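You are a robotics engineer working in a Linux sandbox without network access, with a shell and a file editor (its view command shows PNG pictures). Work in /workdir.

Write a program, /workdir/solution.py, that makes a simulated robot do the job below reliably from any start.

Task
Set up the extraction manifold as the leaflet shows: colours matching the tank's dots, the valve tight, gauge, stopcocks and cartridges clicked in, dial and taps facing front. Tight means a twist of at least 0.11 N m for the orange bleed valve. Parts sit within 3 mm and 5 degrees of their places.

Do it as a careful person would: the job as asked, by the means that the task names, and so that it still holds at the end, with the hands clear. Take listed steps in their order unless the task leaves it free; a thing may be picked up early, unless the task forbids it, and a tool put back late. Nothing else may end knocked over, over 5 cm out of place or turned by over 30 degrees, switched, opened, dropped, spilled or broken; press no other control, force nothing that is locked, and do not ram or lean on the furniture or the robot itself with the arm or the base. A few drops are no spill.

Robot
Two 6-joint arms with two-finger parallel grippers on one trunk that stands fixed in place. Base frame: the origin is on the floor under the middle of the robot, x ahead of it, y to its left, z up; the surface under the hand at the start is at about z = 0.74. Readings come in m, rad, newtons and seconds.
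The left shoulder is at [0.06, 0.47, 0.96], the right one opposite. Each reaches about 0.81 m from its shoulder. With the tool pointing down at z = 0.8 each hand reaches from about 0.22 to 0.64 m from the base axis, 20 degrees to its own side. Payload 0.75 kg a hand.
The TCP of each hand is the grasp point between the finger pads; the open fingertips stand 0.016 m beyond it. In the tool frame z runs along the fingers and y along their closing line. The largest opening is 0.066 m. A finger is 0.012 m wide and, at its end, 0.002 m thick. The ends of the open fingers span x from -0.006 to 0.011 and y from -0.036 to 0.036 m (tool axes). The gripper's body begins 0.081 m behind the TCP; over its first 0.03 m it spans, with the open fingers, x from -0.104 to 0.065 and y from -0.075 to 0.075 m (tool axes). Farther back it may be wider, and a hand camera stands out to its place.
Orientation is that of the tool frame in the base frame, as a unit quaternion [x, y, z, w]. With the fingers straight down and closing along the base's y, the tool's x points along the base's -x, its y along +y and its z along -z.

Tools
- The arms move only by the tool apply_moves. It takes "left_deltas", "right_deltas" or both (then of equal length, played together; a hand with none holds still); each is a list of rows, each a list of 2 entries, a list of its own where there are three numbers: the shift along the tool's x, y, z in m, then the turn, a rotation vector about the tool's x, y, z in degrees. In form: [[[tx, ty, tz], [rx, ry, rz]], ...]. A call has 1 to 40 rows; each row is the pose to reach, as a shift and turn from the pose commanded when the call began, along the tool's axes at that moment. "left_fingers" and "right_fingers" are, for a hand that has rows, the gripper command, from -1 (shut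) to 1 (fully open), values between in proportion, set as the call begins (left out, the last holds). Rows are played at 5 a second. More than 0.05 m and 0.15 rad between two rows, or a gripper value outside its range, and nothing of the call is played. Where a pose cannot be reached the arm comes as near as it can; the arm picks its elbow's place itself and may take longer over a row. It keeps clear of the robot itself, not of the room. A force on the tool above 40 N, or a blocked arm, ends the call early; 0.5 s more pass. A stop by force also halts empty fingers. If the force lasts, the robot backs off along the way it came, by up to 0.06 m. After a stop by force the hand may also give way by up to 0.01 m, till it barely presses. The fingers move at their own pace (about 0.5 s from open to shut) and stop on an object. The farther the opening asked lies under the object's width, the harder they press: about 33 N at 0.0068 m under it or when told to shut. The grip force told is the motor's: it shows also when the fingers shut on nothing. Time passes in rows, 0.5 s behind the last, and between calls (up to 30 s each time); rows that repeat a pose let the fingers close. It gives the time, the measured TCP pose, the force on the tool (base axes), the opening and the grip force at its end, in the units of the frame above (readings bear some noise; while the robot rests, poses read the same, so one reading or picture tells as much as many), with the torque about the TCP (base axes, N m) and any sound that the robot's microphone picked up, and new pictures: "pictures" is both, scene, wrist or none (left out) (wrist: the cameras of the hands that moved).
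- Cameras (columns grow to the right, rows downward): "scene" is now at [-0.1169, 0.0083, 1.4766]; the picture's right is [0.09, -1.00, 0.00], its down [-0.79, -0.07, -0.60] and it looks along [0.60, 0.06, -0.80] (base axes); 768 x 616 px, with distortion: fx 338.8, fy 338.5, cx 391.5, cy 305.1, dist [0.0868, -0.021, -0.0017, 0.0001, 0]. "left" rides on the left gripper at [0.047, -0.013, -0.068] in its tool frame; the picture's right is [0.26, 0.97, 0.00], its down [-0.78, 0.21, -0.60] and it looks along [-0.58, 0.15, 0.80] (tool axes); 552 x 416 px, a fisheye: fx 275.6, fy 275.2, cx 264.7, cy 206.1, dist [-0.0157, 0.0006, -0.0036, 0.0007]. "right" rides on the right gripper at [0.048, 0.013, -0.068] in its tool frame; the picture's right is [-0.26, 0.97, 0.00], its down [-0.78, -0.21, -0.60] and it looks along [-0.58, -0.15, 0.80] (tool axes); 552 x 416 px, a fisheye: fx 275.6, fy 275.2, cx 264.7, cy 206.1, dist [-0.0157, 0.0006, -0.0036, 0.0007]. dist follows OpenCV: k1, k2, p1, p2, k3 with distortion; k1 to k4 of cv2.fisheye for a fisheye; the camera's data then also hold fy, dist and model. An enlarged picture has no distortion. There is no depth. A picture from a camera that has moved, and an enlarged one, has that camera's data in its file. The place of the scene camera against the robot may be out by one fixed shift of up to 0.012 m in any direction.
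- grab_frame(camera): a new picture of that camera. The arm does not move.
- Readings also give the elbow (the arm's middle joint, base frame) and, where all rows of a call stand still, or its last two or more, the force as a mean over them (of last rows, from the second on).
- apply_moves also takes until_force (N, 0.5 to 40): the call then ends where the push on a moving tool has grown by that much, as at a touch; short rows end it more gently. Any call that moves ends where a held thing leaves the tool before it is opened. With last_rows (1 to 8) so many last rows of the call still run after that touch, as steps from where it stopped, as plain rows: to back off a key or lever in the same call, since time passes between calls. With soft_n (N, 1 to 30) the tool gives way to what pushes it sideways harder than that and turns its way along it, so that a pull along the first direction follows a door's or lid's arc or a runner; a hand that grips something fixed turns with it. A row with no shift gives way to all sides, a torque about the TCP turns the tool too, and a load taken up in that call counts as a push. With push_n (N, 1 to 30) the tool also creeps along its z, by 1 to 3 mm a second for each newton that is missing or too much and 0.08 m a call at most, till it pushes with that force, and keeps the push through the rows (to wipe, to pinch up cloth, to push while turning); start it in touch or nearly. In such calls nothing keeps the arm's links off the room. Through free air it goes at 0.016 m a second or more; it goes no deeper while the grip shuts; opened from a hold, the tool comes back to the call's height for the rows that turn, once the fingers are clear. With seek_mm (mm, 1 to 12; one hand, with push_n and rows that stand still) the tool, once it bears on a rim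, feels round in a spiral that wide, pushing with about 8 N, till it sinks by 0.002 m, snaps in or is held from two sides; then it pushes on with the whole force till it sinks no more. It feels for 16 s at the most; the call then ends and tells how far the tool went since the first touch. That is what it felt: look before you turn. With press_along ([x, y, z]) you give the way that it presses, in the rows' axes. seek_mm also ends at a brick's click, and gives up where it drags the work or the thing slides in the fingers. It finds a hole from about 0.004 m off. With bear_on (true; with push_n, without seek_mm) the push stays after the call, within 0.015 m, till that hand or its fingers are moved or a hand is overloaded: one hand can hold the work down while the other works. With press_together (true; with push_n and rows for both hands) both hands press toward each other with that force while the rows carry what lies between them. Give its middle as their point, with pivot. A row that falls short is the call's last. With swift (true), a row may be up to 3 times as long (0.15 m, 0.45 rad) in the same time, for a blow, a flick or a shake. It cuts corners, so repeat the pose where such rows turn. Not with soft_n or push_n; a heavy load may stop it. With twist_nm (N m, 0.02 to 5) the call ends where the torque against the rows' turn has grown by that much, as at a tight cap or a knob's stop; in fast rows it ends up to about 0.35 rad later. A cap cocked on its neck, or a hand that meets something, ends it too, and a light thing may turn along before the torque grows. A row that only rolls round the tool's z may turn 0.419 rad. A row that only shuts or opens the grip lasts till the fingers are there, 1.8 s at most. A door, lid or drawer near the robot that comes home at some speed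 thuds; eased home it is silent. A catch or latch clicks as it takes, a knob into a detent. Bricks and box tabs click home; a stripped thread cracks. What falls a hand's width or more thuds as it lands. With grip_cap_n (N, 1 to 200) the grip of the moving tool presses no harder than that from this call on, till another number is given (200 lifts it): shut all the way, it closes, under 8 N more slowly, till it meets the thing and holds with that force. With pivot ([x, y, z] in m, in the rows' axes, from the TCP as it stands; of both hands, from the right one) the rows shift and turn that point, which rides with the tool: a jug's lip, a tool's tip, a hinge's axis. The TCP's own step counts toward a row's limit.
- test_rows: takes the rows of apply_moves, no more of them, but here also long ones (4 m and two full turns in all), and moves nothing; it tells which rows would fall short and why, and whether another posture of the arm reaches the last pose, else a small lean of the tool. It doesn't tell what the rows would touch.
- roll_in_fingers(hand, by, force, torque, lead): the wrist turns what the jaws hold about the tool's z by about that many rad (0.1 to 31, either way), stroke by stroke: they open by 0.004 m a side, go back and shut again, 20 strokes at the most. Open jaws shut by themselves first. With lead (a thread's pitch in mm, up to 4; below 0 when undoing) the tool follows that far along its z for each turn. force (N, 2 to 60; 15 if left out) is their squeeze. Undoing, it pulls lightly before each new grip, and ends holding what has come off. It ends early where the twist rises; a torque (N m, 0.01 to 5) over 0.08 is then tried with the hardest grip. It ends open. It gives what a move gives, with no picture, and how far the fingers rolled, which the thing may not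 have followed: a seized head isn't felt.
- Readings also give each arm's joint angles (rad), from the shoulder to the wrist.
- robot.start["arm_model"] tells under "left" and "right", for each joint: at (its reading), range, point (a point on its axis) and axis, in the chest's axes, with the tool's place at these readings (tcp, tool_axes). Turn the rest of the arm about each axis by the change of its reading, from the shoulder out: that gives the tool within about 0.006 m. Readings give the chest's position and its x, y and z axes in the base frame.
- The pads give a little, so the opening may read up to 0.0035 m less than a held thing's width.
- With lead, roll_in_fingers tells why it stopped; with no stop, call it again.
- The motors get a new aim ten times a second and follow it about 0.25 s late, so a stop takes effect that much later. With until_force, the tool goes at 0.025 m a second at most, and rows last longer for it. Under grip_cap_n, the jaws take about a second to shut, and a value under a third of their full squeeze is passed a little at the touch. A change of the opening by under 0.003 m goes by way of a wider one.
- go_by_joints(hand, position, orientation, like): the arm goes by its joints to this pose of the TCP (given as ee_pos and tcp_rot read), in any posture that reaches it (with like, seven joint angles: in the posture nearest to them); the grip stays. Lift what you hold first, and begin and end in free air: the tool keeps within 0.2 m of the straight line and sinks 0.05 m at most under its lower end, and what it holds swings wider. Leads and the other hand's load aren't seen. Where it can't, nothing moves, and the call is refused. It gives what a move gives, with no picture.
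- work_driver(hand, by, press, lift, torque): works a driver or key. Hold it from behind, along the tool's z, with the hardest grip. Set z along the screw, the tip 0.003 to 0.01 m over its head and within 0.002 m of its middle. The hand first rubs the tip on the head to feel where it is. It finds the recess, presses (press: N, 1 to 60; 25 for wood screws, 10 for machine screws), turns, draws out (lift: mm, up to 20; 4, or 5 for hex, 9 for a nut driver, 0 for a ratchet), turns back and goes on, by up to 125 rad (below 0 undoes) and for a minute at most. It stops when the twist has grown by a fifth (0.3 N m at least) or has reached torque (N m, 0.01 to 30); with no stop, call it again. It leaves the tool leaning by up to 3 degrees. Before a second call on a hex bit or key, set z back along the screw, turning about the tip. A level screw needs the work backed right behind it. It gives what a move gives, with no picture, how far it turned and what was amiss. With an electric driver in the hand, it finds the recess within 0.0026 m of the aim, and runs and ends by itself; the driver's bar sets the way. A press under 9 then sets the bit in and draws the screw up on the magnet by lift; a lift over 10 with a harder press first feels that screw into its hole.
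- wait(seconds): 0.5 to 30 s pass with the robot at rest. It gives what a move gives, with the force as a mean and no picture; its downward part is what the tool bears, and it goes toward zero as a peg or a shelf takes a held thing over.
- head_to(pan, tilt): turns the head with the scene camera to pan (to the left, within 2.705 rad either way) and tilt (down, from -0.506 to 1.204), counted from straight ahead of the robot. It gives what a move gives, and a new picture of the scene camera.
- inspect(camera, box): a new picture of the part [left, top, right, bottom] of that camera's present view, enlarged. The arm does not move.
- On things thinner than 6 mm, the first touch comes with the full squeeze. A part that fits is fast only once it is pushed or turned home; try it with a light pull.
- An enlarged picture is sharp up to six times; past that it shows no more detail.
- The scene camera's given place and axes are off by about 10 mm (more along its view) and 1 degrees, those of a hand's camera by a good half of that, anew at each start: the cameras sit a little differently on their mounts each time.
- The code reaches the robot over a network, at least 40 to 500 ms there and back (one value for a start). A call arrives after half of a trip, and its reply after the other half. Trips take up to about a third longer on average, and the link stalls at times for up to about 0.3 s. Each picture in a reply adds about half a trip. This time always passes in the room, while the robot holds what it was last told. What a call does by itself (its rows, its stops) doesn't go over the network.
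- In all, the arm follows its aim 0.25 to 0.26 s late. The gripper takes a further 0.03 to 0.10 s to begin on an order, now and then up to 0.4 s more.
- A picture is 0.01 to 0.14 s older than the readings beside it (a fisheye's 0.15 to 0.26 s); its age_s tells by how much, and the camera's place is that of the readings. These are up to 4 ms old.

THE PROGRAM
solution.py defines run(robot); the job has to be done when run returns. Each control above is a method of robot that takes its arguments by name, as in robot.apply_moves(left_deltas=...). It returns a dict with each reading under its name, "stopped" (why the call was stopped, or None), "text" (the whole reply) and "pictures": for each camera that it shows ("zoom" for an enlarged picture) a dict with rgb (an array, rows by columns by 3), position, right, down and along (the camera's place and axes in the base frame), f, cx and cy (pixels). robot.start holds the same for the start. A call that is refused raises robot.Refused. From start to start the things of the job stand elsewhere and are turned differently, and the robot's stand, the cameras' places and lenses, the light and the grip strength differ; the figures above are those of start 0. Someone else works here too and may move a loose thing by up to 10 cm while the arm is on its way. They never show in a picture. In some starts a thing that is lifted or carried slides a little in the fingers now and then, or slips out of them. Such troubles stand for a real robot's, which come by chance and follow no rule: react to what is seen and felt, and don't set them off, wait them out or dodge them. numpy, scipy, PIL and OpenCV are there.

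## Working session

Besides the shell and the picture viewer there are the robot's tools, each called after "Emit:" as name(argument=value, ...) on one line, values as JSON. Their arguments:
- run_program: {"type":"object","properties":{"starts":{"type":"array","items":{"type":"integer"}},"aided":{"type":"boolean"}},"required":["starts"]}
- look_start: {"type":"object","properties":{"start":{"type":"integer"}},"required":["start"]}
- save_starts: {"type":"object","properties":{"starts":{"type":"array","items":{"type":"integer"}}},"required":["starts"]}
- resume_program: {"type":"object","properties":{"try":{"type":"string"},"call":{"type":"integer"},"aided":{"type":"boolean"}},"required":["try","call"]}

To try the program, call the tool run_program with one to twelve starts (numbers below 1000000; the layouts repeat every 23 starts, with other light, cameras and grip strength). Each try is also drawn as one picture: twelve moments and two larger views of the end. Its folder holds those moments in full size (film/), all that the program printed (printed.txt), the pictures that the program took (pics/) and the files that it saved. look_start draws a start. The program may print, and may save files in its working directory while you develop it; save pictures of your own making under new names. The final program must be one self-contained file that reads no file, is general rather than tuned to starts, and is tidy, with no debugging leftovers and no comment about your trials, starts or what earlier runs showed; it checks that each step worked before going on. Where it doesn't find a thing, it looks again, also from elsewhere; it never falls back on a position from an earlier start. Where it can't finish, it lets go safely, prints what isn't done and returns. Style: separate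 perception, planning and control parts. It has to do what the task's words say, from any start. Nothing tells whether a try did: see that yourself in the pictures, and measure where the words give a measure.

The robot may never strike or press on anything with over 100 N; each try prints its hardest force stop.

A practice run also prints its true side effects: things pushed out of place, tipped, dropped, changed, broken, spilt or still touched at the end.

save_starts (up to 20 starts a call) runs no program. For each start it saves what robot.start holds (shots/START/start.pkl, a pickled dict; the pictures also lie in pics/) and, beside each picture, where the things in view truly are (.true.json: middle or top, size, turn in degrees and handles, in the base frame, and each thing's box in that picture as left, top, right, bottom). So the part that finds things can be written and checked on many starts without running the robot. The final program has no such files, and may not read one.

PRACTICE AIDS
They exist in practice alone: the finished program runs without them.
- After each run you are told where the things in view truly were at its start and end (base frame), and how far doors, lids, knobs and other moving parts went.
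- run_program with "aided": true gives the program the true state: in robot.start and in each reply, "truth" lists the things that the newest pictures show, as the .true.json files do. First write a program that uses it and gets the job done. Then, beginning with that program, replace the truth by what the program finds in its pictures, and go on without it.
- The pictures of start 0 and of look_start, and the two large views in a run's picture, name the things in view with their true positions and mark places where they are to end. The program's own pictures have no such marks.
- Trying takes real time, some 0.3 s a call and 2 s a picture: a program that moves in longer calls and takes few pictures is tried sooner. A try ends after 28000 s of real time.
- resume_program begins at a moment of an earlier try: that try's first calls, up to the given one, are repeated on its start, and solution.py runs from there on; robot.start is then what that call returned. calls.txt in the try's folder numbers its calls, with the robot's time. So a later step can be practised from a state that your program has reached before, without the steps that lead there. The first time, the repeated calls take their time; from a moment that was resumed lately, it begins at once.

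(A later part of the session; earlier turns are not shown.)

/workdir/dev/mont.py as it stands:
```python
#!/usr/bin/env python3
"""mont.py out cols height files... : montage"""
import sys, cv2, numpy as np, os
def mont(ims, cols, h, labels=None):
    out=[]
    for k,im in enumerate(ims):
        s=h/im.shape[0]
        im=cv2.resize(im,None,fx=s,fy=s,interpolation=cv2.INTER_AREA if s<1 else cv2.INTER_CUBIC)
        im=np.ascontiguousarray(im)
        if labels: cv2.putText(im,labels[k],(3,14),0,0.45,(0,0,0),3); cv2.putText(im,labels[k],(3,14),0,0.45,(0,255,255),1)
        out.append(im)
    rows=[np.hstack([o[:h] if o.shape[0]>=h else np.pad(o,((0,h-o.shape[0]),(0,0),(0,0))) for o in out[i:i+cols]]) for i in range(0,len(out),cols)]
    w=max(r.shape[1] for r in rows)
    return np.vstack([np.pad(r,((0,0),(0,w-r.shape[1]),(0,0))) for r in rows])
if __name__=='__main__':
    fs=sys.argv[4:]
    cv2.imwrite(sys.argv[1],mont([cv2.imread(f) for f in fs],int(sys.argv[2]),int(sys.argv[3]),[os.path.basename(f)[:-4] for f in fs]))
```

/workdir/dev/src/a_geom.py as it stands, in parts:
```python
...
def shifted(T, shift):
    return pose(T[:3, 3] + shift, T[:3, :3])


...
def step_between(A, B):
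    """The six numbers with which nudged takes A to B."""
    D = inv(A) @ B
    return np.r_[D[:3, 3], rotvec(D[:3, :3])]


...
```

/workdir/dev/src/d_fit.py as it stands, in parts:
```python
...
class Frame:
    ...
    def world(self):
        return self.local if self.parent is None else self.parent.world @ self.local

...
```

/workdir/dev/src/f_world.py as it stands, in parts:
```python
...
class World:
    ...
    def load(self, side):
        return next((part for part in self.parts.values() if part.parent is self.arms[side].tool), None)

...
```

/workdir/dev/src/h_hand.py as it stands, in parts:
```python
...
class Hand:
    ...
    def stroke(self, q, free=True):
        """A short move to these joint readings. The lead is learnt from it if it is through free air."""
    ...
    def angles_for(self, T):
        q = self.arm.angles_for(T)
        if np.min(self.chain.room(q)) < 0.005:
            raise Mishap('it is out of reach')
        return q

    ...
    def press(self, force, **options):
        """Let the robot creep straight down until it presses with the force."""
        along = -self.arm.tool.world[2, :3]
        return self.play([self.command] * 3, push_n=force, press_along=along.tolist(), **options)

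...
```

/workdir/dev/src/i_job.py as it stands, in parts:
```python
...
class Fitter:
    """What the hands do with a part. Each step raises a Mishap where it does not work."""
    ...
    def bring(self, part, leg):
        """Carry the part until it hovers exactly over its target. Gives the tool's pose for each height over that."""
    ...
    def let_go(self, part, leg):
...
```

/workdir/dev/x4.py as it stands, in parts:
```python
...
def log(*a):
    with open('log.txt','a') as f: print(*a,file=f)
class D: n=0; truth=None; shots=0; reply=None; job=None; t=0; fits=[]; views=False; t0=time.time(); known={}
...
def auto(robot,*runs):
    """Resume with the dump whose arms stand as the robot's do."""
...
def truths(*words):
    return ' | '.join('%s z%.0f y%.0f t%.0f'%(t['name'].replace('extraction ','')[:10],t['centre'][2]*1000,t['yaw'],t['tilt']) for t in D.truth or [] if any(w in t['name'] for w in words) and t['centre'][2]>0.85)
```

```bash
cd /workdir; dev/lg 033_start5 | sed -n '/PLAN call 570/,/SEATED call 667/p' | cut -c1-190; python - <<'EOF'
import pickle,glob
for k in (0,2,4,5,11):
    fs=sorted(glob.glob('/workdir/runs/033_start%d/view*.pkl'%k)); t=pickle.load(open(fs[-1],'rb'))['truth']
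    print(k,[(x['name'][:3]+x['name'][-4:],round(x['centre'][2]*1000),x['yaw'],x['tilt']) for x in t if 'cock' in x['name'] or 'cart' in x['name']])
print(t[0])
EOF
```

```text
PLAN call 570 blue stopcock right final h 25 lean 90 pick 2@-90 put 90@1 gap 4.0 13.0s
 v144 pin blue stopcock True 0.80 0.58 0.49 0.49 0.80 [0.488 -0.429 0.761] err [13.9 8.8 0.1] tilt 90/90
PLAN call 573 blue stopcock right final h 26 lean 60 pick 30@-90 put 60@1 gap 7.0 0.8s
 v145 ok 1/1 r stopcock 93/162 tray 0/0 f100 s0.4 [0.1 0. 0. -0.1 0. 0.1] err [14. 8.8 0. ] tilt 90/90
 v146 ok 1/1 r stopcock 92/91 f99 s1.6 [-0.5 -0.3 -1.2 -1.4 2. 0.6] err [14. 8.5 -0.1] tilt 92/92
 v147 FAIL 1/4 r+s stopcock 36/75,0/0 lid 80/95,0/0 f93 s1.6 [0. 0. 0. 0. 0. 0.] err [6.8 11.8 2.3] tilt 1/1 yaw 13/0.8 alt 0.36 0.39 0.14 0.35
MISHAP call 585 blue stopcock it is not seen in the fingers, or its seat is not | look_in_hand < look < bring < place < step
 v149 ok 1/1 s tank 96/99 valve 100/27 s1.0 [0.1 0. -0. 0. 0. 0. ] 
 v150 ok 1/1 s tray 98/212 s1.1 [0.1 -0.3 0.1 -0. 0. 0.1] 
 v151 ok 1/1 s mat 87/176 s0.4 [0.1 0. -0. -0. -0. -0. ] 
 v152 ok 1/1 s cartridge 92/49 s0.8 [0.1 -0.1 0. 0. 0.1 -0. ] err [13.7 11. -0.2] tilt 0/0
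 v153 ok 1/1 s cartridge 86/49 s0.8 [0.2 -0.1 0.1 0. -0. 0. ] err [13.8 10.9 -0.3] tilt 0/0
 v154 ok 1/1 s cartridge 90/48 s0.8 [0.1 -0.2 0. -0. -0. 0. ] err [12.8 10.9 -0.4] tilt 0/0
 v155 ok 1/1 s cartridge 85/48 s1.0 [0.1 -0.2 0. 0. 0. 0. ] err [11.6 11.3 -0.3] tilt 0/0
SURVEY call 595 tank [0.592 -0.029 0.74 ] lost [] lying ['blue stopcock']
PLAN call 595 blue stopcock right final h 26 lean 62 pick 9@-0 put 62@1 held 0.0s
 v156 ok 2/4 r+s stopcock 48/69,0/0 lid 78/99,0/0 f90 s2.1 [0.2 0.3 -0.5 1.8 9.2 5.8] err [8.3 12.2 2.2] tilt 9/10 yaw 20/7.1 alt 0.38 0.48 0.43 0.38
 v158 ok 1/4 r+s stopcock 61/75,0/0 lid 57/92,0/0 f84 s3.1 [-0.2 0. 0. 0.1 -0. 2.6] err [7.8 11.9 1.3] tilt 0/1 yaw 14/3.4 alt 0.61 0.61 0.61 0.61
 hover call 604 [-0.3 -0.2 8.6 0.2 0.5 2.6] inhand [-0. 0.4 -0.4 2.1 9.1 8.4] w 10.1 calls 9
 call 605  ['went: [0.0006, 0.0006, -0.001]', 'heard: snap', 'sank; ']
 v160 ok 1/1 r+s stopcock 73/82,0/0 lid 88/75,0/0 f0 s3.0 [-1. 0.2 -0. 0.7 3.3 2.3] err [8.2 11.4 0.1] tilt 0/3 yaw 14/5.8
PLAN call 609 blue stopcock right final h 25 lean 30 pick 29@51 put 30@46 gap 7.0 0.0s
 v162 ok 2/2 r stopcock 79/100 f0 s2.7 [0.3 -0.3 0.1 -0.9 -1.6 9.8] err [8.1 10.5 0.1] tilt 0/1 yaw 14/15.6 alt 0.58 0.79
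PLAN call 612 blue stopcock right final h 25 lean 30 pick 29@61 put 30@46 gap 7.0 0.0s
 v163 ok 1/1 r stopcock 83/100 f0 s1.1 [0.2 -0.1 0. -0. -0.3 0. ] err [8.3 10.5 0.1] tilt 0/1 yaw 14/15.6
 call 618 go_by_joints ['heard: pop']
 v164 ok 1/1 r+s stopcock 73/105,87/31 lid 84/117,84/31 f100 s3.9 [0.1 -0.7 0.3 0.3 -1. 7.6] err [7.1 10.4 1.2] tilt 0/0 yaw 8/8.6
PLAN call 623 blue stopcock right final h 25 lean 30 pick 30@54 put 30@46 gap 7.0 0.0s
 v166 ok 1/1 r stopcock 80/99 f0 s0.8 [0. -0.1 -0. 0.1 0.1 0.4] err [7.2 10.3 1.2] tilt 0/0 yaw 8/9.0
 call 628  ['heard: snap']
 call 629 go_by_joints ['heard: pop']
 call 630 go_by_joints ['heard: snap']
 v167 ok 2/2 r+s stopcock 80/114,83/29 lid 88/120,79/29 f100 s2.0 [-0.8 -0.2 0.2 0.2 0.3 13.9] err [7.3 11.1 0.3] tilt 0/0 yaw 14/14.8 alt 0.60 0.80
PLAN call 634 blue stopcock right final h 25 lean 30 pick 30@60 put 30@46 gap 7.0 0.0s
 v169 ok 1/1 r stopcock 85/98 f0 s0.4 [-0. -0. -0. -0. 0.1 0. ] err [7.3 11.1 0.3] tilt 0/0 yaw 14/14.9
 call 640 go_by_joints ['heard: pop']
 v170 ok 1/1 r+s stopcock 75/110,84/32 lid 86/122,81/32 f100 s4.2 [0.5 -1.3 -0.3 -0.2 -0.2 8.1] err [7.2 10.1 1.1] tilt 0/0 yaw 8/8.6
PLAN call 645 blue stopcock right final h 25 lean 30 pick 30@54 put 30@46 gap 7.0 0.0s
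 v172 ok 1/1 r stopcock 83/102 f0 s0.7 [0. -0.1 -0. 0. 0.1 0.4] err [7.3 10. 1.1] tilt 0/0 yaw 8/9.0
 call 650  ['heard: snap']
 call 651 go_by_joints ['heard: pop']
 v173 ok 1/1 r+s stopcock 81/106,83/30 lid 85/115,77/31 f100 s2.2 [0.2 0.2 -0. 0. 0. 4.3] err [7.5 10.2 1.2] tilt 0/0 yaw 4/5.0
PLAN call 656 blue stopcock right final h 25 lean 30 pick 30@50 put 30@46 gap 7.0 0.0s
 v175 ok 1/1 r stopcock 82/100 f0 s0.6 [0.1 0. -0. 0. 0.1 0.3] err [7.7 10.2 1.1] tilt 0/0 yaw 4/5.3
 call 661  ['heard: snap']
 call 662 go_by_joints ['heard: pop']
 call 663 go_by_joints ['heard: snap']
 v176 ok 1/1 r+s stopcock 83/105,72/29 lid 88/120,73/30 f98 s1.1 [-0.2 -0.1 -0. 0.1 0.3 1.4] err [7.4 10.4 0.3] tilt 0/0 yaw 1/2.3
SEATED call 667 t 1082 real 1433 blue stopcock misfit 0.1 0.8 0.3 1.5 [0.582, -0.121, 0.879] -89.0 0
0 [('redcock', 878, -87.0, 0), ('redidge', 923, -135.0, 0), ('yelcock', 878, -89.0, 0), ('yelidge', 923, -168.0, 0), ('grecock', 878, -91.0, 0), ('greidge', 923, -79.0, 0), ('blucock', 878, -89.0, 0), ('bluidge', 923, 118.0, 0)]
2 [('redcock', 878, -91.0, 0), ('redidge', 923, -96.0, 0), ('yelcock', 878, -90.0, 0), ('yelidge', 923, -47.0, 0), ('grecock', 878, -88.0, 0), ('greidge', 923, -29.0, 0), ('blucock', 878, -89.0, 0), ('bluidge', 923, -13.0, 0)]
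4 [('redcock', 878, -85.0, 0), ('redidge', 923, -113.0, 0), ('yelcock', 878, -89.0, 0), ('yelidge', 923, -144.0, 0), ('grecock', 878, -84.0, 0), ('greidge', 923, -94.0, 0), ('blucock', 878, -90.0, 0), ('bluidge', 923, 125.0, 0)]
5 [('redcock', 880, -91.0, 0), ('redidge', 924, -136.0, 0), ('yelcock', 878, -94.0, 0), ('yelidge', 923, -124.0, 0), ('grecock', 878, -89.0, 0), ('greidge', 923, -159.0, 0), ('blucock', 878, -87.0, 0), ('bluidge', 923, -58.0, 0)]
11 [('redcock', 878, -90.0, 0), ('redidge', 923, -122.0, 0), ('yelcock', 880, -95.0, 0), ('yelidge', 924, -140.0, 0), ('grecock', 880, -99.0, 0), ('greidge', 924, -128.0, 0), ('blucock', 878, -88.0, 0), ('bluidge', 923, -89.0, 0)]
{'name': 'white tube rack', 'centre': [0.577, -0.086, 0.798], 'size': [0.212, 0.082, 0.088], 'yaw': -86.0, 'tilt': 0, 'foot_top_z': [0.754, 0.842]}
```

```bash
cd /workdir; python - <<'EOF'
import pickle,glob,numpy as np
for n in (160,162,163,164,166,167,169,170,172,173,175,176):
    d=pickle.load(open('/workdir/runs/033_start5/view%03d.pkl'%n,'rb')); t=[x for x in d['truth'] if x['name']=='blue stopcock'][0]
    T=d['things']; print(n,t['centre'],t['yaw'],t.get('foot_top_z'),t['size'],'belief above lid %.2f'%((np.linalg.inv(T['lid'])@T['blue stopcock'])[2,3]*1000))
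for k in (0,5,11):
    fs=sorted(glob.glob('/workdir/runs/033_start%d/view*.pkl'%k)); t=pickle.load(open(fs[-1],'rb'))['truth']
    print(k,[(x['name'][:3]+x['name'][-4:],x['centre'][2],x.get('foot_top_z')) for x in t if 'cock' in x['name'] or 'cart' in x['name'] or 'lid' in x['name']])
EOF
cd runs/033_start8; ../../dev/lg 033_start8 | sed -n '/PLAN call 518/,/MISHAP call 611/p' | cut -c1-190;  python ../../dev/mont.py /tmp/m.jpg 5 330 v129* v130* v140* v141* v153* v154* v155* v156* v157* v261*
```

```text
160 [0.582, -0.121, 0.879] -76.0 [0.863, 0.894] [0.012, 0.022, 0.031] belief above lid 17.65
162 [0.582, -0.121, 0.879] -76.0 [0.863, 0.894] [0.012, 0.022, 0.031] belief above lid 17.74
163 [0.582, -0.121, 0.879] -76.0 [0.863, 0.894] [0.012, 0.022, 0.031] belief above lid 17.77
164 [0.583, -0.121, 0.878] -82.0 [0.863, 0.894] [0.012, 0.022, 0.031] belief above lid 17.98
166 [0.583, -0.121, 0.878] -82.0 [0.863, 0.894] [0.012, 0.022, 0.031] belief above lid 17.97
167 [0.582, -0.122, 0.879] -76.0 [0.863, 0.894] [0.012, 0.022, 0.031] belief above lid 18.09
169 [0.582, -0.122, 0.879] -76.0 [0.863, 0.894] [0.012, 0.022, 0.031] belief above lid 18.07
170 [0.582, -0.121, 0.878] -82.0 [0.863, 0.894] [0.012, 0.022, 0.031] belief above lid 17.88
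172 [0.582, -0.121, 0.878] -82.0 [0.863, 0.894] [0.012, 0.022, 0.031] belief above lid 17.87
173 [0.582, -0.121, 0.878] -86.0 [0.863, 0.894] [0.012, 0.022, 0.031] belief above lid 17.95
175 [0.582, -0.121, 0.878] -86.0 [0.863, 0.894] [0.012, 0.022, 0.031] belief above lid 17.91
176 [0.582, -0.121, 0.879] -89.0 [0.863, 0.894] [0.012, 0.022, 0.031] belief above lid 18.05
0 [('cre lid', 0.868, [0.846, 0.891]), ('redcock', 0.878, [0.863, 0.894]), ('redidge', 0.923, [0.887, 0.959]), ('yelcock', 0.878, [0.863, 0.894]), ('yelidge', 0.923, [0.887, 0.959]), ('grecock', 0.878, [0.863, 0.894]), ('greidge', 0.923, [0.887, 0.959]), ('blucock', 0.878, [0.863, 0.894]), ('bluidge', 0.923, [0.887, 0.959])]
5 [('cre lid', 0.868, [0.846, 0.891]), ('redcock', 0.88, [0.864, 0.895]), ('redidge', 0.924, [0.888, 0.96]), ('yelcock', 0.878, [0.863, 0.894]), ('yelidge', 0.923, [0.887, 0.959]), ('grecock', 0.878, [0.863, 0.894]), ('greidge', 0.923, [0.887, 0.959]), ('blucock', 0.878, [0.863, 0.894]), ('bluidge', 0.923, [0.887, 0.959])]
11 [('cre lid', 0.868, [0.846, 0.891]), ('redcock', 0.878, [0.863, 0.894]), ('redidge', 0.923, [0.887, 0.959]), ('yelcock', 0.88, [0.864, 0.895]), ('yelidge', 0.924, [0.888, 0.96]), ('grecock', 0.88, [0.864, 0.895]), ('greidge', 0.924, [0.888, 0.96]), ('blucock', 0.878, [0.863, 0.894]), ('bluidge', 0.923, [0.887, 0.959])]
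PLAN call 518 yellow stopcock right final h 25 lean 40 pick 40@-249 put 40@45 gap 7.0 0.0s
 v129 ok 1/2 r stopcock 62/132 tray 100/5 f0 s1.7 [-0. 0.4 0.1 0.4 -0. 0.7] err [-4.9 -3.5 1. ] tilt 0/0 yaw 66/66.5 alt 0.62 0.62
 v130 FAIL 1/3 r stopcock 8/120 f71 s1.4 [0. 0. 0. 0. 0. 0.] err [-9.5 -3.7 1.7] tilt 20/1 alt 0.08 0.30 0.36
MISHAP call 525 yellow stopcock it is not seen in the fingers, or its seat is not | look_in_hand < take < step
 v131 ok 1/1 s tank 99/88 valve 100/27 s0.6 [-0. 0.1 0. 0. -0. 0. ] 
 v132 ok 1/1 s tray 99/220 s0.4 [-0.1 0. 0. 0. 0. -0. ] 
 v133 ok 1/1 s stopcock 83/47 s0.1 [-0. -0.1 0.1 -0. 0. -0. ] err [-4. -4.8 -0.5] tilt 90/91
 v134 ok 1/1 s stopcock 92/38 s0.1 [0. 0. -0. 0. 0. 0.] err [-5.3 -3.7 0.4] tilt 0/0 yaw -1/-1.2
 v135 ok 1/1 s stopcock 89/38 s0.1 [-0. -0. -0. 0. 0. -0.] err [-5.7 -3.6 0.4] tilt 0/1 yaw -1/-1.4
 v136 ok 1/1 s cartridge 94/49 s0.0 [-0. -0. -0. 0. 0. 0.] err [-5.6 -3.7 0. ] tilt 0/0
 v137 ok 1/1 s cartridge 90/49 s0.1 [-0.1 0. 0. 0. 0. -0. ] err [-5.9 -3.9 -0.1] tilt 0/0
 v138 ok 1/1 s cartridge 92/48 s0.1 [0. -0. -0. -0. 0. 0.] err [-5. -4.2 -0.3] tilt 0/0
 v139 ok 1/1 s cartridge 85/47 s0.1 [-0. 0. -0. 0. 0. 0.] err [-5.4 -3.9 -0.2] tilt 0/0
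SURVEY call 539 tank [0.531 -0.044 0.74 ] lost ['mat'] lying ['red stopcock', 'yellow stopcock']
PLAN call 539 yellow stopcock right final h 26 lean 40 pick 8@-0 put 40@45 held 0.0s
 v140 FAIL 1/4 r+s stopcock 22/88,0/0 lid 83/162,100/17 f58 s3.6 [0. 0. 0. 0. 0. 0.] err [-5.1 -0. 2.7] tilt 20/1 alt 0.22 0.31 0.31 0.21
MISHAP call 544 yellow stopcock it is not seen in the fingers, or its seat is not | look_in_hand < look < bring < place < step
 v142 FAIL 1/1 s stopcock 12/33 s1.3 [0. 0. 0. 0. 0. 0.] err [217.5 16.2 133. ] tilt 90/0
 v143 ok 1/1 s tank 99/88 valve 100/27 s0.3 [0. 0. 0. 0. -0. 0.] 
 v144 ok 1/1 s tray 99/220 s0.3 [-0. 0. 0. 0. 0. 0.] 
 v145 ok 1/1 s stopcock 81/47 s0.1 [-0. -0.1 0.1 -0. 0. -0. ] err [-3.9 -4.8 -0.6] tilt 90/91
 v146 ok 1/1 s stopcock 92/38 s0.1 [0. 0. -0. 0. 0. 0.] err [-5.3 -3.7 0.4] tilt 0/0 yaw -1/-1.2
 v147 ok 1/1 s stopcock 89/38 s0.0 [-0. -0. -0. 0. 0. -0.] err [-5.7 -3.6 0.4] tilt 0/1 yaw -1/-1.4
 v148 ok 1/1 s cartridge 94/49 s0.0 [-0. -0. -0. 0. 0. -0.] err [-5.6 -3.7 0. ] tilt 0/0
 v149 ok 1/1 s cartridge 90/49 s0.1 [-0. 0. 0. 0. 0. 0.] err [-5.9 -3.9 -0.1] tilt 0/0
 v150 ok 1/1 s cartridge 88/48 s0.1 [0. -0. -0. 0. 0. -0.] err [-5. -4.2 -0.3] tilt 0/0
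 v151 ok 1/1 s cartridge 85/47 s0.0 [-0. 0. -0. 0. 0. 0.] err [-5.4 -3.9 -0.2] tilt 0/0
 v152 pin yellow stopcock True 0.84 0.32 0.82 0.35 0.84 [0.306 -0.023 0.745] err [-4. -3.7 0. ] tilt 90/87
SURVEY call 567 tank [0.531 -0.044 0.74 ] lost ['mat'] lying ['red stopcock', 'yellow stopcock']
PLAN call 567 yellow stopcock right to [0.38 0.02] tilt 90 h 25 lean -85 pick 3@-36 put 6@90 gap 7.0 10.3s
 v153 pin yellow stopcock True 0.87 0.44 0.25 0.37 0.87 [0.306 -0.022 0.745] err [-4.4 -3.4 -0. ] tilt 90/89
 v154 ok 1/1 r stopcock 72/86 f85 s2.1 [1.5 -2. 0.2 -3.5 -0.8 -0.9] err [-4.4 -4.2 -0.2] tilt 94/93
 v155 ok 1/1 r stopcock 82/87 f85 s1.6 [-0. -0.2 0.2 0.2 0.2 -3.5] err [-3.2 -3.7 1. ] tilt 90/90
 hover call 580 [0.8 -2.3 0.2 0.2 -0. 0.1] inhand [0.2 -1. -0.2 -3.5 -1. -4.1] w 10.9 calls 6
 lower 0.5 calls 2 off [0.2 0.2]
 v156 FAIL 1/2 r+s stopcock 0/170,0/20 f70 s0.8 [0. 0. 0. 0. 0. 0.] err [-9.8 -3.9 -36.6] tilt 91/90 alt 0.00 0.08
MISHAP call 586 yellow stopcock it did not stay where it was put | let_go < place < step
 v158 ok 1/1 s tank 99/88 valve 100/27 s0.3 [0. 0. 0. 0. -0. 0.] 
 v159 ok 1/1 s tray 99/220 s0.3 [-0. 0. 0. 0. 0. -0.] 
 v160 ok 1/1 s stopcock 83/47 s0.0 [-0. -0.1 0.1 -0. -0. -0. ] err [-4. -5.1 -0.7] tilt 90/91
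 v161 ok 1/1 s stopcock 92/38 s0.0 [-0. 0. -0. 0. 0. 0.] err [-5.5 -3.9 0.4] tilt 0/0 yaw -1/-1.2
 v162 ok 1/1 s stopcock 89/38 s0.0 [-0. -0. -0. 0. 0. -0.] err [-5.9 -3.8 0.4] tilt 0/1 yaw -1/-1.4
 v163 ok 1/1 s cartridge 94/49 s0.0 [0. -0. -0. 0. 0. -0.] err [-5.8 -3.9 0. ] tilt 0/0
 v164 ok 1/1 s cartridge 90/49 s0.1 [-0. 0. 0. 0. 0. 0.] err [-6.1 -4.1 -0.1] tilt 0/0
 v165 ok 1/1 s cartridge 92/48 s0.1 [0. -0. -0. -0. 0. 0.] err [-5.2 -4.5 -0.3] tilt 0/0
 v166 ok 1/1 s cartridge 85/47 s0.0 [-0. 0. 0. 0. 0. 0.] err [-5.6 -4.2 -0.2] tilt 0/0
 v167 pin yellow stopcock False 0.44 0.43 0.40 0.33 [0.544 -0.201 0.79 ] err [260.9 231.4 -224.8] tilt 99/90
SURVEY call 602 tank [0.531 -0.044 0.74 ] lost ['mat', 'yellow stopcock'] lying ['red stopcock']
 v168 pin yellow stopcock False 0.07 0.06 0.13 0.07 [0.681 -0.22 0.745] err [168.1 13. -266.1] tilt 96/90
 v169 pin yellow stopcock False 0.06 0.12 0.09 0.12 [0.678 -0.222 0.751] err [164.8 10.8 -260.2] tilt 96/90
 v170 pin yellow stopcock False 0.11 0.14 0.06 0.06 [0.708 -0.243 0.749] err [194.5 -10.2 -261.6] tilt 96/90
 v171 pin yellow stopcock False 0.08 0.04 0.06 0.04 [0.698 -0.243 0.749] err [185.2 -11.3 -261.6] tilt 96/90
 v172 pin yellow stopcock True 0.37 0.36 0.46 0.42 0.46 [0.556 -0.188 0.752] err [-63.5 63.7 -249.1] tilt 104/91
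PLAN yellow stopcock none
MISHAP call 611 yellow stopcock no way to grasp and place it was found | step
```

View /tmp/m.jpg

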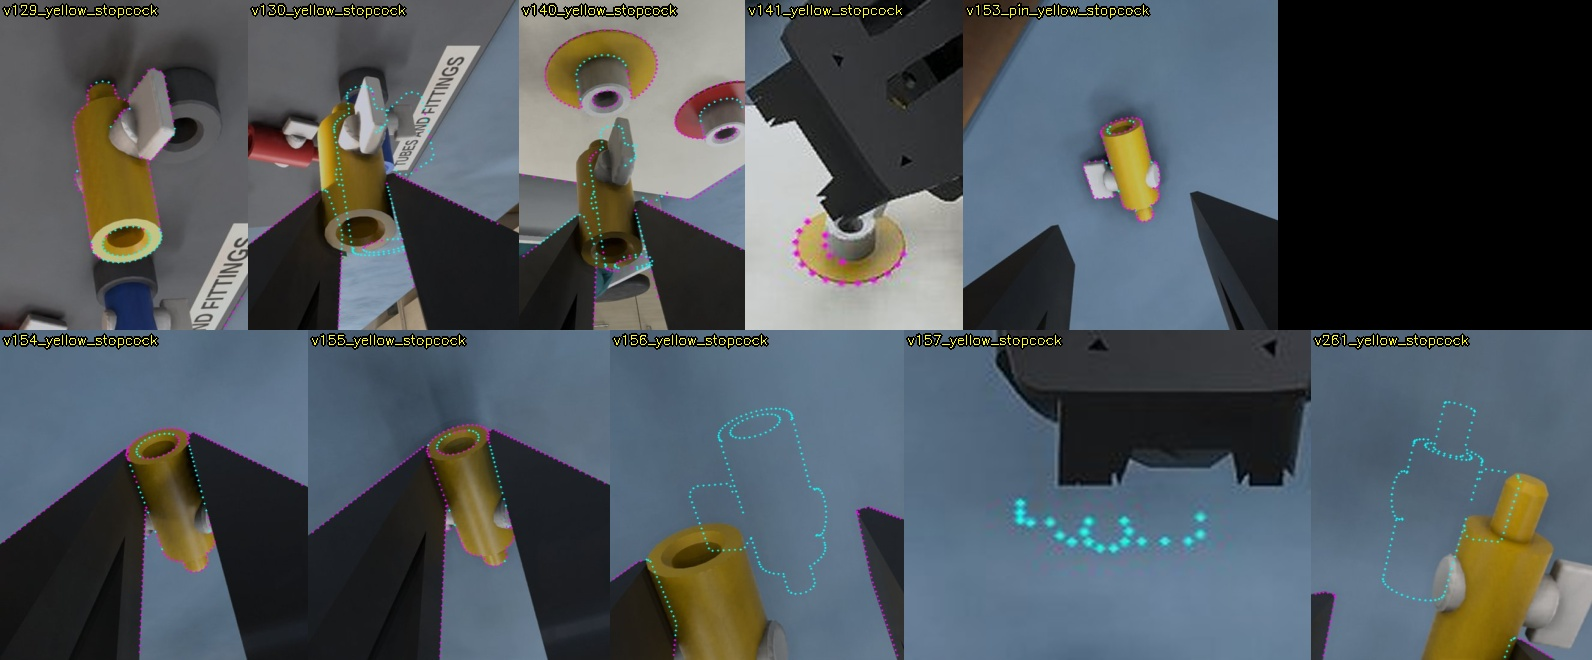

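```bash
cd /workdir; cat > solution.py <<'EOF'
import sys; sys.path.insert(0,'/workdir/dev')
from x4 import *
old=Fitter.place
class Done(Exception): pass
def place(s,part,leg):
    if not leg.final: return old(s,part,leg)
    hand=s.hands[leg.side]; a=hand.arm
    tool_at=s.bring(part,leg)
    def say(tag,r):
        d=step_between(tool_at(0)@part.local,part.world); log('   ',tag,'tip',(d[:3]/MM).round(1),'tool',((a.tool.world-tool_at(0))[:3,3]/MM).round(1),'F',r[leg.side+'_ft_force'],re.findall('heard: (.*)',r['text']),'t %.1f'%r['t'])
    def snapit(fs):
        for f in fs:
            r=hand.press(f); say('press %g'%f,r)
            if 'snap' in r['text']: return
    k=part.name.split()[0]
    if k in('yellow',): 
        for aim in (5,2.5): say(aim,hand.stroke(hand.angles_for(tool_at(aim*MM)),free=False))
    snapit((1,2,3,4,6,8,10))
    say('press 10',hand.press(10))
    if k=='red' or k=='green':
        way=EY if k=='red' else EX
        T=a.tool.world.copy()
        for d in (.4,.8,1.2,1.6,2,2.5,3,4,5,6):
            r=hand.stroke(hand.angles_for(shifted(T,way*d*MM)),free=False); say('side %g'%d,r)
            if 'pop' in r['text']: break
        say('back',hand.stroke(hand.angles_for(T),free=False))
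        snapit((1,2,3,4,6,8,10))
        say('press 10',hand.press(10))
    part.fast=True
    s.let_go(part,leg); log('   ',truths('stopcock','cartridge'))
    if k=='green': raise Done
Fitter.place=place
def run(robot):
    D.views=True; auto(robot,'033_start0')
EOF
```

```text
(no output)
```

Emit:
resume_program(try="033_start0", call=673, aided=true)

```text
start 0: the program ran to its end; ended at 1389 s after 128 calls; force stops 0; side effects: none; picture: runs/036_start0/film.png
truly, at the start (base frame, m): white tube rack middle [0.387, 0.41, 0.794], turned -91.0 degrees; cream manifold lid middle [0.624, 0.205, 0.764], turned -85.0 degrees; red collection tube middle [0.551, -0.299, 0.787], turned -94.0 degrees; yellow collection tube middle [0.558, -0.192, 0.787], turned -94.0 degrees; green collection tube middle [0.547, -0.353, 0.787], turned -94.0 degrees; blue collection tube middle [0.554, -0.245, 0.787], turned -94.0 degrees; red stopcock middle [0.376, -0.234, 0.766], turned -94.0 degrees; red extraction cartridge middle [0.487, -0.349, 0.786], turned -94.0 degrees; yellow stopcock middle [0.369, -0.342, 0.766], turned -94.0 degrees; yellow extraction cartridge middle [0.491, -0.295, 0.786], turned -94.0 degrees; green stopcock middle [0.379, -0.18, 0.766], turned -94.0 degrees; green extraction cartridge middle [0.494, -0.242, 0.786], turned -94.0 degrees; blue stopcock middle [0.394, -0.292, 0.765], turned 147.0 degrees; blue extraction cartridge middle [0.515, -0.201, 0.759], turned -57.0 degrees; vacuum gauge middle [0.43, -0.319, 0.78], turned -94.0 degrees; orange bleed valve middle [0.437, -0.211, 0.765], turned -94.0 degrees
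truly, at the end (base frame, m): white tube rack middle [0.487, 0.059, 0.798], turned -90.0 degrees; cream manifold lid middle [0.485, 0.062, 0.868], turned -90.0 degrees; red collection tube middle [0.487, 0.141, 0.795], turned -77.0 degrees; yellow collection tube middle [0.488, 0.1, 0.795], turned -34.0 degrees; green collection tube middle [0.487, 0.018, 0.795], turned -49.0 degrees; blue collection tube middle [0.488, -0.024, 0.795], turned -19.0 degrees; red stopcock middle [0.481, 0.144, 0.878], turned -85.0 degrees; red extraction cartridge middle [0.485, 0.144, 0.923], turned -135.0 degrees; yellow stopcock middle [0.481, 0.103, 0.878], turned -87.0 degrees; yellow extraction cartridge middle [0.485, 0.103, 0.923], turned -154.0 degrees; green stopcock middle [0.482, 0.021, 0.878], turned -93.0 degrees; green extraction cartridge middle [0.486, 0.021, 0.923], turned -80.0 degrees; blue stopcock middle [0.482, -0.02, 0.879], turned -84.0 degrees; blue extraction cartridge middle [0.516, -0.201, 0.759], turned -57.0 degrees; vacuum gauge middle [0.485, -0.097, 0.811], turned -90.0 degrees; orange bleed valve middle [0.484, 0.219, 0.796], turned -49.0 degrees
green cartridge: it is not seen in the fingers, or its seat is not
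```

```bash
cd /workdir; dev/lg 036 | grep -v '^ v[0-9]\|^ call.*heard' | cut -c1-200 | head -90
```

```text
== /workdir/runs/036_start0
RESUME /workdir/runs/033_start0/ red_cartridge.pkl 673
PLAN call 673 red cartridge right final h 43 lean 60 pick 60@-255 put 60@60 gap 7.0 0.1s
 hover call 693 [0.4 0.2 9.1 0. -0.1 -0.2] inhand [-0.2 1.6 2.2 0.4 -0.1 0.3] w 14.1 calls 11
 press 1 tip [-0.6 -0.1 8.2] tool [-0.5 0.3 8.2] F [2.4, 3.8, 4.3] [] t 1255.7
 press 2 tip [-0.4 -0.1 2.2] tool [-0.7 0.1 2.1] F [3.1, 4.4, 5.7] [] t 1256.9
 press 3 tip [-0.5 0.3 2. ] tool [-0.5 0.3 1.9] F [1.8, 2.6, 6.7] [] t 1258.2
 press 4 tip [-0.3 0.8 1.1] tool [-0.1 0.5 1. ] F [0.9, 1.1, 7.5] ['snap'] t 1259.4
 press 10 tip [-0.5 2.4 1.1] tool [0.5 1.1 0.8] F [4.3, 4.4, 10.2] [] t 1260.7
 side 0.4 tip [-0.4 2.5 1.8] tool [0.8 1.1 1.5] F [-5.1, -5.2, -0.6] [] t 1261.6
 side 0.8 tip [-0.4 3.2 2.3] tool [1. 1.5 2. ] F [-1.7, -4.3, 5.0] [] t 1262.4
 side 1.2 tip [-0.3 3.3 2.3] tool [1. 1.7 2. ] F [-13.1, -17.6, 2.1] [] t 1263.3
 side 1.6 tip [-0.6 3.3 2.3] tool [0.9 2. 2. ] F [-15.4, -18.6, 1.2] [] t 1264.2
 side 2 tip [-0.7 4. 2.3] tool [1.4 2.6 2.1] F [-16.4, -19.5, 1.4] [] t 1265.0
 side 2.5 tip [-0.5 5. 2.4] tool [2.3 2.8 2.1] F [-2.1, -4.5, 4.9] [] t 1265.9
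 side 3 tip [-0.5 4.9 1.9] tool [2. 2.9 1.6] F [-6.5, -9.5, 2.9] [] t 1266.7
 side 4 tip [-0.6 5.2 2.2] tool [2.2 3.3 1.9] F [-15.6, -19.5, 1.6] [] t 1267.6
 side 5 tip [-0.9 6.2 2.2] tool [2.8 4.2 1.9] F [-8.5, -12.3, 3.7] [] t 1268.5
 side 6 tip [-1. 6.5 2.3] tool [2.9 4.4 2. ] F [-13.0, -17.7, 3.3] [] t 1269.3
 TRUTH call 709 red stopcock moved [0.482, 0.145, 0.88] -> [0.479, 0.142, 0.881] tilt 4 4
 back tip [-0.9 2.9 3.3] tool [0.4 1.7 2.9] F [19.3, 22.6, -2.8] [] t 1270.2
 press 1 tip [-1.1 3. 3.2] tool [0.3 1.6 2.8] F [15.8, 19.3, -1.2] [] t 1271.5
 press 2 tip [-0.8 3.4 2.2] tool [0.5 1.4 1.7] F [13.9, 16.9, 0.2] [] t 1272.8
 press 3 tip [-1.1 4.3 2.5] tool [0.6 1.9 1.9] F [9.7, 11.4, 1.1] [] t 1274.0
 press 4 tip [-0.7 5. 1.2] tool [1.1 1.6 0.4] F [9.1, 11.0, 3.5] [] t 1275.2
 press 6 tip [-0.7 5.9 1.2] tool [1.4 1.8 0.2] F [5.3, 6.1, 4.9] [] t 1276.5
 press 8 tip [-0.8 7.3 1.3] tool [1.8 2.2 0.2] F [4.4, 3.9, 8.5] [] t 1277.8
 press 10 tip [-1. 8.7 1.2] tool [2.5 3. -0.1] F [1.2, 0.8, 9.6] [] t 1279.0
 press 10 tip [-1. 9.3 1.2] tool [2.7 3.1 -0.2] F [2.0, 2.0, 11.3] [] t 1280.3
 red stopco z878 y-85 t0 | red cartri z923 y-135 t0 | yellow sto z879 y-85 t0 | green stop z879 y-93 t0 | blue stopc z879 y-84 t0
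SEATED call 721 t 1283 real 839 red cartridge misfit 1.0 0.1 1.1 0.0 [0.485, 0.144, 0.923] -135.0 0
PLAN call 721 yellow cartridge right final h 42 lean 50 pick 50@-240 put 50@61 gap 7.0 0.1s
 hover call 739 [0.4 -0.1 9.6 -0.2 -0.6 0.3] inhand [-0.7 -0.7 0.1 -1.8 0.3 -0.1] w 14.0 calls 9
 5 tip [0.2 0. 4.2] tool [0.1 -0. 4.2] F [10.1, 11.8, 2.0] ['pop'] t 1314.0
 2.5 tip [0.2 -0.3 2.5] tool [-0.2 -0.3 2.5] F [9.9, 11.9, 1.6] [] t 1314.8
 press 1 tip [-0.1 0.3 2.4] tool [0.1 0. 2.3] F [8.0, 9.6, 2.8] [] t 1316.1
 press 2 tip [-0.8 1. 0.2] tool [0.3 0.5 0.1] F [7.9, 9.8, 5.8] ['snap'] t 1317.4
 press 10 tip [-2. 3.1 0.1] tool [0.9 1.7 -0.1] F [9.7, 11.8, 10.6] [] t 1318.6
 red stopco z878 y-85 t0 | red cartri z923 y-135 t0 | yellow sto z878 y-87 t0 | yellow car z923 y-154 t0 | green stop z879 y-93 t0 | blue stopc z879 y-84 t0
SEATED call 748 t 1323 real 887 yellow cartridge misfit 0.0 -0.0 0.3 0.0 [0.485, 0.103, 0.923] -154.0 0
PLAN call 748 green cartridge right final h 42 lean 30 pick 30@60 put 30@42 gap 7.0 0.6s
MISHAP call 765 green cartridge it is not seen in the fingers, or its seat is not | look_in_hand < look < bring < place < step
SURVEY call 772 tank [0.489 0.058 0.741] lost [] lying ['blue cartridge']
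PLAN call 772 green cartridge right final h 43 lean 32 pick 9@-0 put 32@72 held 0.1s
 hover call 783 [-0.2 0.4 9.1 -0.1 0.1 0.2] inhand [0.8 0.8 0.2 0.8 -0.9 0. ] w 14.0 calls 11
 press 1 tip [-0.2 0.2 6.8] tool [-0.3 0.2 6.8] F [21.7, 20.8, 2.4] [] t 1368.5
 press 2 tip [-0.5 -0.1 0.7] tool [-0.7 -0.1 0.7] F [21.5, 20.9, 1.8] [] t 1369.8
 press 3 tip [-0.2 0.3 -0.5] tool [-0.7 0. -0.5] F [16.8, 17.4, 5.4] ['snap'] t 1371.0
 press 10 tip [-0.1 0.6 -0.5] tool [-1.2 -0.3 -0.6] F [13.4, 11.9, 9.6] [] t 1372.3
 side 0.4 tip [0.2 0.9 1.8] tool [-1. 0. 1.7] F [-12.2, -11.8, -5.4] ['pop'] t 1373.2
 back tip [0.3 0.6 -0.7] tool [-0.9 -0.3 -0.8] F [15.2, 14.8, 7.8] [] t 1374.0
 press 1 tip [0.3 0.6 -0.6] tool [-0.9 -0.3 -0.7] F [8.7, 8.9, 3.2] [] t 1375.3
 press 2 tip [0.3 0.8 -0.7] tool [-1. -0.3 -0.8] F [-3.3, -3.8, 1.3] [] t 1376.5
 press 3 tip [0.7 1.1 -0.7] tool [-0.9 -0.3 -0.9] F [11.5, 9.9, 11.9] [] t 1377.8
 press 4 tip [0.7 1.3 -0.7] tool [-0.9 -0.2 -0.9] F [5.8, 4.8, 7.5] [] t 1379.0
 press 6 tip [1.1 1.7 -0.8] tool [-0.6 0.1 -1. ] F [11.2, 8.9, 12.6] [] t 1380.3
 press 8 tip [1.2 1.7 -1. ] tool [-0.7 0.2 -1.2] F [10.1, 8.6, 12.4] [] t 1381.5
 press 10 tip [1.2 1.7 -0.9] tool [-0.8 -0. -1.2] F [11.4, 9.3, 14.8] [] t 1382.8
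 press 10 tip [1.1 1.9 -0.9] tool [-1. -0. -1.2] F [5.7, 4.4, 12.9] [] t 1384.0
 red stopco z878 y-85 t0 | red cartri z923 y-135 t0 | yellow sto z878 y-87 t0 | yellow car z923 y-154 t0 | green stop z878 y-93 t0 | green cart z923 y-80 t0 | blue stopc z879 y-84 t0
Traceback (most recent call last):
<run_path>.Done
END call 801 t 1388 real 977 cpu 747 undone ['green cartridge', 'blue cartridge']
```

```bash
cd /workdir; dev/lg 036 | grep 'heard\|^ v[0-9]' | cut -c1-200 | head -40; sed -n '688,696p' runs/036_start0/calls.txt; python - <<'EOF'
import pickle,glob,numpy as np
for f in sorted(glob.glob('/workdir/runs/036_start0/view*.pkl'))[:22]:
    d=pickle.load(open(f,'rb')); print(f[-7:],d['scene'],[(x['name'][:3]+x['name'][-4:],x['centre'],x['yaw']) for x in d['truth'] if x['name'] in('red stopcock','yellow stopcock','red extraction cartridge')])
EOF
cd runs/036_start0;  python ../../dev/mont.py /tmp/m.jpg 4 480 v002* v003* v004* v005* 
```

```text
 v0 ok 1/1 r cartridge 82/91 tray 100/10 f100 s1.9 [0.2 -0.4 -0.3 0. 0.1 0. ] err [1.4 -1.2 -0.6] tilt 0/0
 v1 ok 1/3 r cartridge 63/90 f80 s1.0 [-0.3 1.3 0.2 0.7 0.1 -0. ] err [0.9 -1.7 -1. ] tilt 0/1 alt 0.63 0.63 0.62
 v2 ok 1/4 r+s cartridge 63/100,80/50 stopcock 86/29,41/17 f76 s1.6 [0.2 -0.2 -0.2 -0.3 -0.3 0.1] err [2.9 -1.9 2.8] tilt 1/1 alt 0.69 0.68 0.68 0.70
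 v4 ok 1/1 r+s cartridge 67/114,85/46 stopcock 90/31,50/12 f76 s0.7 [-0.1 -0. 0. -0.2 0. 0. ] err [2.7 -2.2 2.4] tilt 1/0
 call 692 go_by_joints ['heard: pop']
 call 697  ['heard: snap']
 v6 ok 2/2 r+s cartridge 68/122,75/44 stopcock 78/23,67/3 f84 s4.2 [1.9 -9.4 0.3 -7.2 -1.4 -0.1] err [2.9 -2. 1.1] tilt 0/1 alt 0.64 0.70
 v8 ok 1/2 r cartridge 60/123 tray 94/17 f100 s2.0 [0.1 0.3 -0.1 0.4 0.2 0. ] err [0.7 -1.1 -0.3] tilt 0/1 alt 0.60 0.61
 v9 ok 1/3 r cartridge 57/92 f86 s1.7 [-0. 1.3 -0.4 0.7 1. -0.1] err [0.8 -1.4 -1.5] tilt 1/2 alt 0.57 0.58 0.57
 v10 ok 1/4 r+s cartridge 70/94,54/26 stopcock 90/30,46/35 f84 s2.5 [1.2 -2.2 -0.3 -2.3 -1. 0. ] err [0.9 -1.7 3.1] tilt 2/2 alt 0.67 0.67 0.68 0.66
 v12 ok 1/4 r+s cartridge 69/108,72/32 stopcock 93/28,39/23 f79 s1.8 [0. 0. 0. -0.3 -0.2 -0. ] err [2. -2.1 2.3] tilt 1/0 alt 0.69 0.70 0.70 0.71
 call 740 go_by_joints ['heard: pop']
 call 743  ['heard: snap']
 v14 ok 1/1 r+s cartridge 88/128,77/70 stopcock 90/20,90/21 f97 s4.9 [2.6 -1.1 0.2 -1.7 -1.5 -0. ] err [3.9 -1.3 1. ] tilt 0/0
 v16 ok 1/1 r cartridge 87/141 tray 73/37 f89 s1.5 [0.3 -0.2 0.1 -0.2 -0.2 -0. ] err [1.3 -1.4 -0.2] tilt 0/0
 v17 ok 1/3 r cartridge 52/108 f78 s1.8 [1.7 1. -0.1 1. -0.5 0. ] err [1.2 -1.7 -0.9] tilt 0/2 alt 0.52 0.48 0.47
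 v18 ok 1/4 r+s cartridge 42/113,46/13 stopcock 67/36,57/37 f73 s2.4 [-0.7 -1.2 -1. -2.3 1.4 -0. ] err [1.7 -1.9 -0.6] tilt 1/3 alt 0.43 0.42 0.42 0.44
 v20 FAIL 1/4 r+s cartridge 39/142,20/10 stopcock 81/31,52/33 f72 s2.1 [0. 0. 0. 0. 0. 0.] err [1.5 -1.8 0.1] tilt 1/0 alt 0.38 0.37 0.39 0.38
 v22 ok 1/1 s tank 99/87 valve 96/27 s7.4 [2.4 -0.2 0.4 0.1 -0.1 0.2] 
 v23 ok 2/2 s tray 92/233 s3.3 [3.6 0.3 0.6 0. -0.1 0.3] alt 0.93 0.92
 v24 ok 1/1 s mat 99/160 s5.9 [2.8 1.5 -0.1 0.2 0. 0.1] 
 v25 ok 1/1 s cartridge 75/63 s9.5 [-0.8 1.5 -2.1 -0.1 -0. 0. ] err [3.1 -3.1 1.4] tilt 88/87
 v26 ok 1/4 r+s cartridge 51/114,56/27 stopcock 84/31,72/36 f74 s2.4 [0.9 0.8 0.2 0.7 -0.9 0. ] err [4.3 -3.7 -0.4] tilt 2/2 alt 0.52 0.33 0.51 0.51
 v28 ok 1/4 r+s cartridge 47/146,39/23 stopcock 82/33,78/32 f85 s1.8 [-0.1 -0. 0. 0.1 -0. 0. ] err [4. -3.3 -0.2] tilt 0/0 alt 0.46 0.44 0.44 0.45
 call 786  ['heard: snap']
 call 788 go_by_joints ['heard: pop']
 v30 ok 1/1 r+s cartridge 85/168,66/56 stopcock 47/19,67/18 f90 s3.4 [-1.1 -1.7 0.9 -1.6 1.8 0. ] err [3.4 -3.6 1.3] tilt 0/0
688 1250.9 s go_by_joints
689 1251.8 s go_by_joints
690 1251.9 s inspect
691 1252.2 s inspect
692 1253.5 s go_by_joints
693 1254.4 s go_by_joints
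694 1255.7 s apply_moves
695 1256.9 s apply_moves
696 1258.2 s apply_moves
000.pkl False [('redcock', [0.481, 0.144, 0.879], -88.0), ('redidge', [0.488, -0.35, 0.786], -93.0), ('yelcock', [0.481, 0.102, 0.879], -85.0)]
001.pkl False [('redcock', [0.481, 0.144, 0.879], -88.0), ('redidge', [0.49, -0.349, 0.826], -93.0), ('yelcock', [0.481, 0.102, 0.879], -85.0)]
002.pkl False [('redcock', [0.481, 0.144, 0.879], -88.0), ('redidge', [0.483, 0.144, 0.939], -137.0), ('yelcock', [0.481, 0.102, 0.879], -85.0)]
003.pkl True [('redcock', [0.481, 0.144, 0.879], -88.0), ('redidge', [0.483, 0.144, 0.939], -137.0), ('yelcock', [0.481, 0.102, 0.879], -85.0)]
004.pkl False [('redcock', [0.481, 0.144, 0.879], -88.0), ('redidge', [0.484, 0.144, 0.931], -137.0), ('yelcock', [0.481, 0.102, 0.879], -85.0)]
005.pkl True [('redcock', [0.481, 0.144, 0.879], -88.0), ('redidge', [0.484, 0.144, 0.931], -137.0), ('yelcock', [0.481, 0.102, 0.879], -85.0)]
006.pkl False [('redcock', [0.481, 0.144, 0.878], -85.0), ('redidge', [0.485, 0.144, 0.923], -135.0), ('yelcock', [0.481, 0.103, 0.879], -85.0)]
007.pkl True [('redcock', [0.481, 0.144, 0.878], -85.0), ('redidge', [0.485, 0.144, 0.923], -135.0), ('yelcock', [0.481, 0.103, 0.879], -85.0)]
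008.pkl False [('redcock', [0.481, 0.144, 0.878], -85.0), ('redidge', [0.485, 0.144, 0.923], -135.0), ('yelcock', [0.481, 0.103, 0.879], -85.0)]
009.pkl False [('redcock', [0.481, 0.144, 0.878], -85.0), ('redidge', [0.485, 0.144, 0.923], -135.0), ('yelcock', [0.481, 0.103, 0.879], -85.0)]
010.pkl False [('redcock', [0.481, 0.144, 0.878], -85.0), ('redidge', [0.485, 0.144, 0.923], -135.0), ('yelcock', [0.481, 0.103, 0.879], -85.0)]
011.pkl True [('redcock', [0.481, 0.144, 0.878], -85.0), ('redidge', [0.485, 0.144, 0.923], -135.0), ('yelcock', [0.481, 0.103, 0.879], -85.0)]
012.pkl False [('redcock', [0.481, 0.144, 0.878], -85.0), ('redidge', [0.485, 0.144, 0.923], -135.0), ('yelcock', [0.481, 0.103, 0.879], -85.0)]
013.pkl True [('redcock', [0.481, 0.144, 0.878], -85.0), ('redidge', [0.485, 0.144, 0.923], -135.0), ('yelcock', [0.481, 0.103, 0.879], -85.0)]
014.pkl False [('redcock', [0.481, 0.144, 0.878], -85.0), ('redidge', [0.485, 0.144, 0.923], -135.0), ('yelcock', [0.481, 0.103, 0.878], -87.0)]
015.pkl True [('redcock', [0.481, 0.144, 0.878], -85.0), ('redidge', [0.485, 0.144, 0.923], -135.0), ('yelcock', [0.481, 0.103, 0.878], -87.0)]
016.pkl False [('redcock', [0.481, 0.144, 0.878], -85.0), ('redidge', [0.485, 0.144, 0.923], -135.0), ('yelcock', [0.481, 0.103, 0.878], -87.0)]
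017.pkl False [('redcock', [0.481, 0.144, 0.878], -85.0), ('redidge', [0.485, 0.144, 0.923], -135.0), ('yelcock', [0.481, 0.103, 0.878], -87.0)]
018.pkl False [('redcock', [0.481, 0.144, 0.878], -85.0), ('redidge', [0.485, 0.144, 0.923], -135.0), ('yelcock', [0.481, 0.103, 0.878], -87.0)]
019.pkl True [('redcock', [0.481, 0.144, 0.878], -85.0), ('redidge', [0.485, 0.144, 0.923], -135.0), ('yelcock', [0.481, 0.103, 0.878], -87.0)]
020.pkl False [('redcock', [0.481, 0.144, 0.878], -85.0), ('redidge', [0.485, 0.144, 0.923], -135.0), ('yelcock', [0.481, 0.103, 0.878], -87.0)]
021.pkl True [('redcock', [0.481, 0.144, 0.878], -85.0), ('redidge', [0.485, 0.144, 0.923], -135.0), ('yelcock', [0.481, 0.103, 0.878], -87.0)]
```

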